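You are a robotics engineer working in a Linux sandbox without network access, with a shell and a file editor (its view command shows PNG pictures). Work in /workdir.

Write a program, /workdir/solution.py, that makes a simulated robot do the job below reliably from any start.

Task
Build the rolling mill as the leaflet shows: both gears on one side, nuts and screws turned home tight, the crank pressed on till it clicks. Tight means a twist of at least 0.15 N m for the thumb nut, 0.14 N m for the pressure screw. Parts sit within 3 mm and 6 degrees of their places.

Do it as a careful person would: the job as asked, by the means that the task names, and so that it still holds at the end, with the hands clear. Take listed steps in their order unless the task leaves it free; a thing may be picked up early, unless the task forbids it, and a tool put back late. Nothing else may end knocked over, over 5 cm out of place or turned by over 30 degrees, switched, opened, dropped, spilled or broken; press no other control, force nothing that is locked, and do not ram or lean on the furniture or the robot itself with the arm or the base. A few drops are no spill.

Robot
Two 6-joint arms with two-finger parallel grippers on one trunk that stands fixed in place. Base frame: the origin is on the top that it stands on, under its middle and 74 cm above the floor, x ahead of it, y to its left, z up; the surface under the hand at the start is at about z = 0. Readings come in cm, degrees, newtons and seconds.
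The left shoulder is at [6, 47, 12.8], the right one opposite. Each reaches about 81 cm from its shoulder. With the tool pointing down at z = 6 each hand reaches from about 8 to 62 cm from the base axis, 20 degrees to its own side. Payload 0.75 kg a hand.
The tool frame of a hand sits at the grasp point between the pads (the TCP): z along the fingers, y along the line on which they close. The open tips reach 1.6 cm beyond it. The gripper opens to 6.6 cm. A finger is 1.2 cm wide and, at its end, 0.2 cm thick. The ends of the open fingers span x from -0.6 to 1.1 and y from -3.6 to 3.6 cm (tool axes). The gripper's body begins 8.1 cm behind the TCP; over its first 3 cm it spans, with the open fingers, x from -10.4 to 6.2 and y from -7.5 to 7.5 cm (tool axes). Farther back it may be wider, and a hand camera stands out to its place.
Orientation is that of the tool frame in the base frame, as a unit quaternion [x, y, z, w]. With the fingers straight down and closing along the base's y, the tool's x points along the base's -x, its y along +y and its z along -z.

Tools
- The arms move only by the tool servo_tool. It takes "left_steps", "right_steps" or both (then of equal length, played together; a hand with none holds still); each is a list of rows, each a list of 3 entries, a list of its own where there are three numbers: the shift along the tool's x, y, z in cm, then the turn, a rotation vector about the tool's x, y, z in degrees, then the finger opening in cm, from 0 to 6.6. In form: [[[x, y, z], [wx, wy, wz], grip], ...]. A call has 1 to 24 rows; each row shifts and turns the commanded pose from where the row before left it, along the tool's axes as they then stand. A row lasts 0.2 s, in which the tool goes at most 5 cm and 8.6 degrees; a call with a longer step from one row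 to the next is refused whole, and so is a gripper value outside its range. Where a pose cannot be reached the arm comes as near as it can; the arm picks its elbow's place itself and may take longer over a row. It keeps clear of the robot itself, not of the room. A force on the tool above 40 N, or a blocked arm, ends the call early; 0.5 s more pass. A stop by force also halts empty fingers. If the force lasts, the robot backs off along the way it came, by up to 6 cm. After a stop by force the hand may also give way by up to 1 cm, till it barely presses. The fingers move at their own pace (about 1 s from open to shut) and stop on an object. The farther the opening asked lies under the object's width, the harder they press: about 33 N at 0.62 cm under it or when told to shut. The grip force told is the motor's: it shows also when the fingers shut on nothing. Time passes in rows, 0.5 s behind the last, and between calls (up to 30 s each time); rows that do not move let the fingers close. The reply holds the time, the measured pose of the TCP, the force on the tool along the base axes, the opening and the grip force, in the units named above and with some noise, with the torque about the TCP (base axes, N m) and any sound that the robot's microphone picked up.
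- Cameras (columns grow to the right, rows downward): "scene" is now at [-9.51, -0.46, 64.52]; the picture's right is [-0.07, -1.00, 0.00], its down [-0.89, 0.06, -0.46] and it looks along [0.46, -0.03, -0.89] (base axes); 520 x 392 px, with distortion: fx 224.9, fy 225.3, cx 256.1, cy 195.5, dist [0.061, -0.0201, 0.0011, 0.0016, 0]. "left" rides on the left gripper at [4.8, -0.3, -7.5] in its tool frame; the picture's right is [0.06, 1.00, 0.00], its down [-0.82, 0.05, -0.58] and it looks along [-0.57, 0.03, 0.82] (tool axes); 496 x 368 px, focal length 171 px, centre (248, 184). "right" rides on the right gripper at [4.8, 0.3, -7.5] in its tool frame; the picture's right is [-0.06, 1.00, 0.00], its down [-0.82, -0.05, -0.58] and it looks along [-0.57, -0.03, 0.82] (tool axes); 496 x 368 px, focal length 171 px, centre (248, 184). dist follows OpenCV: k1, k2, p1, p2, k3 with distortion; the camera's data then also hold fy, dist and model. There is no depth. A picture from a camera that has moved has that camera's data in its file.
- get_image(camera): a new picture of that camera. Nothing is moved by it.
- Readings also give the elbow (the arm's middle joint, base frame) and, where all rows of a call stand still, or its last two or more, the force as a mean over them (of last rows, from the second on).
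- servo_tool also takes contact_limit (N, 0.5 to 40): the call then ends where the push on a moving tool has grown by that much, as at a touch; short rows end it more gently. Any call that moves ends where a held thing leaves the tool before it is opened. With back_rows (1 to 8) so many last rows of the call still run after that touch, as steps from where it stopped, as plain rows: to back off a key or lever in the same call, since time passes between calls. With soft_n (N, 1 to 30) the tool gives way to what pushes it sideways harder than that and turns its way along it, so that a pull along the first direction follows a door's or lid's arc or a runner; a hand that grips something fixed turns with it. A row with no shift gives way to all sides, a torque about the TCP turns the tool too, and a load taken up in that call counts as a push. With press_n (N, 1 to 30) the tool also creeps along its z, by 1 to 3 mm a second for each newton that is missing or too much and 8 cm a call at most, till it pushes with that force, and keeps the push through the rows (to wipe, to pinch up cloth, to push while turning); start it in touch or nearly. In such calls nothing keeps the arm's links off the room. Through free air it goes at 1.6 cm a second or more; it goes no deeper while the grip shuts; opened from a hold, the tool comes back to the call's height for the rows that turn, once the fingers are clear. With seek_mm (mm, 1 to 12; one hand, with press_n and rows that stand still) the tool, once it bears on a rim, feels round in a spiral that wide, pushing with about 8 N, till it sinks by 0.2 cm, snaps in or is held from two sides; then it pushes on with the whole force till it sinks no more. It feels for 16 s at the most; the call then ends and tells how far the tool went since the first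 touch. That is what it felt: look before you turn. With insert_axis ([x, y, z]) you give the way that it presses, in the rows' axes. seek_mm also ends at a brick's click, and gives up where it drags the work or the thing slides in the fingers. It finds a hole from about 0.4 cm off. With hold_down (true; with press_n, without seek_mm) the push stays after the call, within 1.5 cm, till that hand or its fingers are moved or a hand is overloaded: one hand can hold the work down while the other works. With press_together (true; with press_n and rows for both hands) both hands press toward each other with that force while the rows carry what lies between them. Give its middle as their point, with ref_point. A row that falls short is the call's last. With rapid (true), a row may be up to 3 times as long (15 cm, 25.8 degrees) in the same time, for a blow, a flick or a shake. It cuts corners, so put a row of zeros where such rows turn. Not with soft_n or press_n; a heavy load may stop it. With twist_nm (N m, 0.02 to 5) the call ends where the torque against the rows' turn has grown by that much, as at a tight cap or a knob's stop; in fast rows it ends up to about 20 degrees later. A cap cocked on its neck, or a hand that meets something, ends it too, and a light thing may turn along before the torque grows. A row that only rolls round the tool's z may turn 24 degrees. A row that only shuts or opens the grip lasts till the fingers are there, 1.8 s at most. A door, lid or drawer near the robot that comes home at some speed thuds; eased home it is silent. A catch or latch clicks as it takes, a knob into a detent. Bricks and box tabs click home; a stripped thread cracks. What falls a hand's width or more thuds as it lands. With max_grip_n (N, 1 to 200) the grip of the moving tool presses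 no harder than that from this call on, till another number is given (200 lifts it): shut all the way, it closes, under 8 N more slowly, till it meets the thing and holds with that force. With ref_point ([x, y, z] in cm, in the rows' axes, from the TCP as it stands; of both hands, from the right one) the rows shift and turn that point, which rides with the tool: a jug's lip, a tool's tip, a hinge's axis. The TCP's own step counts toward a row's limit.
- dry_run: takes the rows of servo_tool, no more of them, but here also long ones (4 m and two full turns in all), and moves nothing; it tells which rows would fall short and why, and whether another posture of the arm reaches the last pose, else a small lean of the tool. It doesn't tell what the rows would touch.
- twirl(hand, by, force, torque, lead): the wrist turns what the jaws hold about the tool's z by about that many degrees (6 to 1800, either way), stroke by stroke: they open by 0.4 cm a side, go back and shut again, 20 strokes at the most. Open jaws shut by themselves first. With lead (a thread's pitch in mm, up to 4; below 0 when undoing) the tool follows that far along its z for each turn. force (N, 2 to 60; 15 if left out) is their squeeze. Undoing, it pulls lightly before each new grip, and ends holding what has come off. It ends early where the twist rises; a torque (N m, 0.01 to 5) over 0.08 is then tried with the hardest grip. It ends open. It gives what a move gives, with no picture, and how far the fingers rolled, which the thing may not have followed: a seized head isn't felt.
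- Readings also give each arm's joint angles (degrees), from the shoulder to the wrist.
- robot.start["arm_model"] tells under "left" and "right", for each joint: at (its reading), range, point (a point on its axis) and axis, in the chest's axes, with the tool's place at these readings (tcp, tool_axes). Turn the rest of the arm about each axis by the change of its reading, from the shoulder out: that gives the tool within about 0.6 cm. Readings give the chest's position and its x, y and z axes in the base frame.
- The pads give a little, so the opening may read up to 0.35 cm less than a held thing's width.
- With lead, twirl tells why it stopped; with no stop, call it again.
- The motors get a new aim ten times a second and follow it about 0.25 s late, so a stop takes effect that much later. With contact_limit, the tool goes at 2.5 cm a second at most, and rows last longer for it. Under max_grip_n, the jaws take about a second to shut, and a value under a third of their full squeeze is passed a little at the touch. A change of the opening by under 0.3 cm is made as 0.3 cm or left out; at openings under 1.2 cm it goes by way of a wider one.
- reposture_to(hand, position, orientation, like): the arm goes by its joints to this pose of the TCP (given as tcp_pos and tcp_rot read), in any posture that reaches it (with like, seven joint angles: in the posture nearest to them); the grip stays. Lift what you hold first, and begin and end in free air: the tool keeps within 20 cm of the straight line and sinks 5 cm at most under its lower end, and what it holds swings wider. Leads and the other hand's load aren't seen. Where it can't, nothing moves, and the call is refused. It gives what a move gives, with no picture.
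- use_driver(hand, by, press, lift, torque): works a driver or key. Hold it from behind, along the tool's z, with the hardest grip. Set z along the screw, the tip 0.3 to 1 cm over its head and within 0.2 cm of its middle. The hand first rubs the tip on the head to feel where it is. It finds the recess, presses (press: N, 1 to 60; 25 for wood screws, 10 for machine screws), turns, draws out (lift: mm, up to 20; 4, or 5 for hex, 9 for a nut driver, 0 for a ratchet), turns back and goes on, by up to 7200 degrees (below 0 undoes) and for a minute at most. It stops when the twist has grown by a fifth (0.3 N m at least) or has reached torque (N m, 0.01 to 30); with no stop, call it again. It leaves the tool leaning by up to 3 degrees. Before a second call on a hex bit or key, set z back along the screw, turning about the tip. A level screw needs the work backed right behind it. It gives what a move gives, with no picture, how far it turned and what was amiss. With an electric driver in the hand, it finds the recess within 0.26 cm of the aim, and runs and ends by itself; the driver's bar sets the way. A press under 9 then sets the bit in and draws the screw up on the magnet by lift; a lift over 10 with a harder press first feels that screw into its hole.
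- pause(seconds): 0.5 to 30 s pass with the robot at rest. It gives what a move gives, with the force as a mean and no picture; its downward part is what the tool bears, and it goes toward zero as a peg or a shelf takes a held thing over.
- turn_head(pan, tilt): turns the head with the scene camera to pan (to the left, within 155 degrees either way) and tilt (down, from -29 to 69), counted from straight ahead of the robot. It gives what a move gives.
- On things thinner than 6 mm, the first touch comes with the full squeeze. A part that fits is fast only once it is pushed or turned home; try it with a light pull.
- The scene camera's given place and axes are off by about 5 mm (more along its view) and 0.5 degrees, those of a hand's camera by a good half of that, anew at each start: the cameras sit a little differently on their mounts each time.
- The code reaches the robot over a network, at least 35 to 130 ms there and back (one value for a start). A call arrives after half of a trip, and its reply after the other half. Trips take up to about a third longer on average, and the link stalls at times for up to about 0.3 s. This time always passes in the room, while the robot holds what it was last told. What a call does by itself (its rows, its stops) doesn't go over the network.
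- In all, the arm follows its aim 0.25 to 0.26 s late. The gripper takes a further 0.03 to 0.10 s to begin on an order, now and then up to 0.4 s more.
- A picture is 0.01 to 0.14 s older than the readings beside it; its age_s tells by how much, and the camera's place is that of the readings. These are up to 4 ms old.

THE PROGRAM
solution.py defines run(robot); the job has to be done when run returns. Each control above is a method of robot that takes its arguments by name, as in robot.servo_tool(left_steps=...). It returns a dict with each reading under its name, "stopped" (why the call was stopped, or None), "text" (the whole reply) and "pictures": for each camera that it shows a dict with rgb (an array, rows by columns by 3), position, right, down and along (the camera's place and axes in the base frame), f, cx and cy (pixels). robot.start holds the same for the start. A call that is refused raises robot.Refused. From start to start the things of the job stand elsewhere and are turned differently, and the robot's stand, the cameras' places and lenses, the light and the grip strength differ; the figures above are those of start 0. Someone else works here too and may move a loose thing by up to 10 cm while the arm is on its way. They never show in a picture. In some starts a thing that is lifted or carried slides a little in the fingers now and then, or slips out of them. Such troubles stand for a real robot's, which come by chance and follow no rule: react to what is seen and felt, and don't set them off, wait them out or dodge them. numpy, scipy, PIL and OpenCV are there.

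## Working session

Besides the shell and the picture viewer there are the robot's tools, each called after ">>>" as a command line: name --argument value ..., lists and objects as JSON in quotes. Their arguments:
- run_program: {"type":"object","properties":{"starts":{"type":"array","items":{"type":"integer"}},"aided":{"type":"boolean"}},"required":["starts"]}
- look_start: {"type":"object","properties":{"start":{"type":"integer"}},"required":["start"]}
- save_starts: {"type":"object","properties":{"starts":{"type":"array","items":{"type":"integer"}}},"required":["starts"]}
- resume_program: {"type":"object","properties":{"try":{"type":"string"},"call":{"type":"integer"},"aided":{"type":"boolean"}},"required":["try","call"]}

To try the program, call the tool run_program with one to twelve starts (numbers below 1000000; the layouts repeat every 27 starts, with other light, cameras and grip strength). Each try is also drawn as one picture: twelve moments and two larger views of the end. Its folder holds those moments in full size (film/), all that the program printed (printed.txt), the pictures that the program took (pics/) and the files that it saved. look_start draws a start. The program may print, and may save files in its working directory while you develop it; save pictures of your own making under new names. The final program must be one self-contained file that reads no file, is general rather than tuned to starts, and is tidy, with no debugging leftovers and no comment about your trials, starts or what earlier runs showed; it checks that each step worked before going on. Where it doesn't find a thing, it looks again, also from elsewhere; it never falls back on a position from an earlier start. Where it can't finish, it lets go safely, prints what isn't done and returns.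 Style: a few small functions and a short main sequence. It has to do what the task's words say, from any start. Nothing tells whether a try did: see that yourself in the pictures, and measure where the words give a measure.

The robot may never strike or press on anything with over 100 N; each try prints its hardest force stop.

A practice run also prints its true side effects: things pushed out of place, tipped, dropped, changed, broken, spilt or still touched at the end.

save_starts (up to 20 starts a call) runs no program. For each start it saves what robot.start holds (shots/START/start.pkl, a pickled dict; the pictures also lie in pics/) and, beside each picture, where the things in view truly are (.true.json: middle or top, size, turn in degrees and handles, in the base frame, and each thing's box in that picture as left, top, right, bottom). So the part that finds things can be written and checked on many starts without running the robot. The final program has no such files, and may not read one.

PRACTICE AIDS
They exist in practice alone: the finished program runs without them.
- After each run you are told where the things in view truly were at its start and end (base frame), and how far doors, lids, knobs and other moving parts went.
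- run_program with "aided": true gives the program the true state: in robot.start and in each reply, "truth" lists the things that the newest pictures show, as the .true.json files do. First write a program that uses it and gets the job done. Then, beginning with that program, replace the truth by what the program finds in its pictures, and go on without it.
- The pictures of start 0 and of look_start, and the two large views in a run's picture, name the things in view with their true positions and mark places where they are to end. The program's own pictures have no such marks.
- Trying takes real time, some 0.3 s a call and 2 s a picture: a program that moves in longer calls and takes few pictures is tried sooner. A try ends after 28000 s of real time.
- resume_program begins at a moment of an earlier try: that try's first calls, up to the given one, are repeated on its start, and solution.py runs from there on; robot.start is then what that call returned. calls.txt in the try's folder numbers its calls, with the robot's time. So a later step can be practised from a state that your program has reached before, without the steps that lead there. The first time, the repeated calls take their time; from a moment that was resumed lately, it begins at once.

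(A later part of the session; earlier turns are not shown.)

View /workdir/v/ends.png

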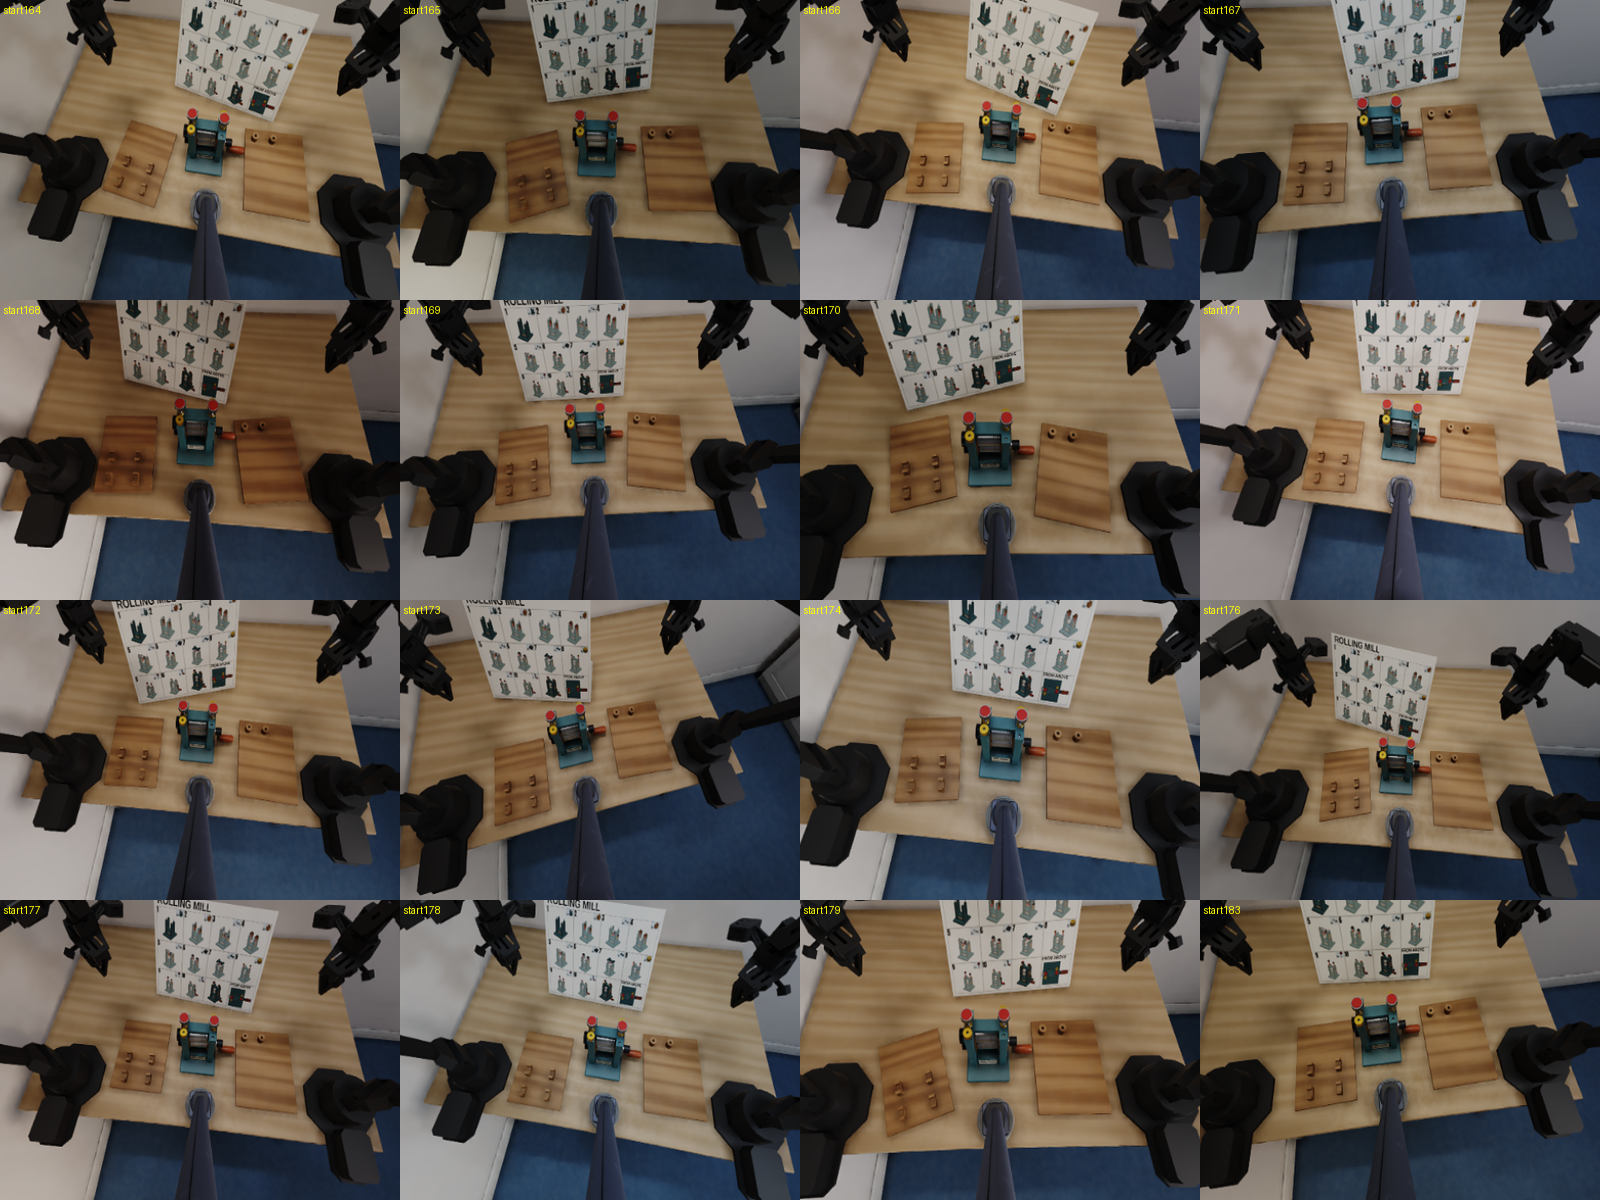

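View /workdir/v/lefts.png

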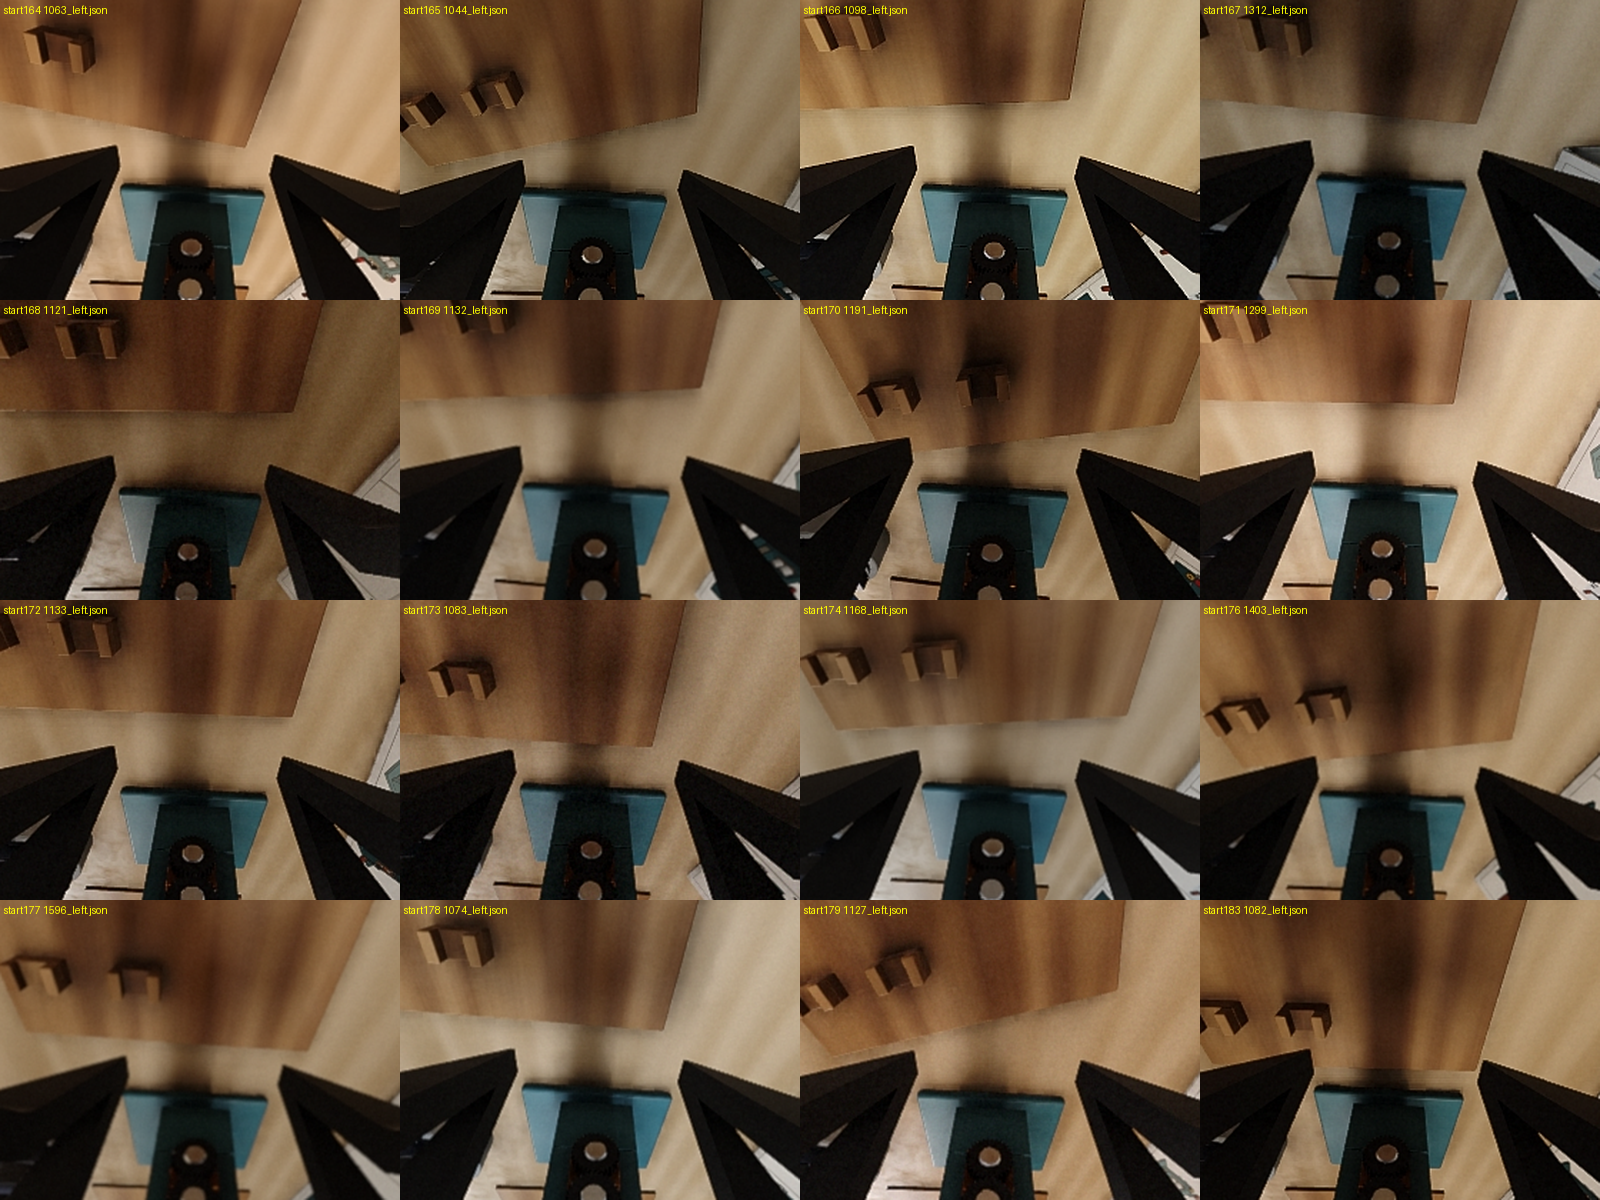

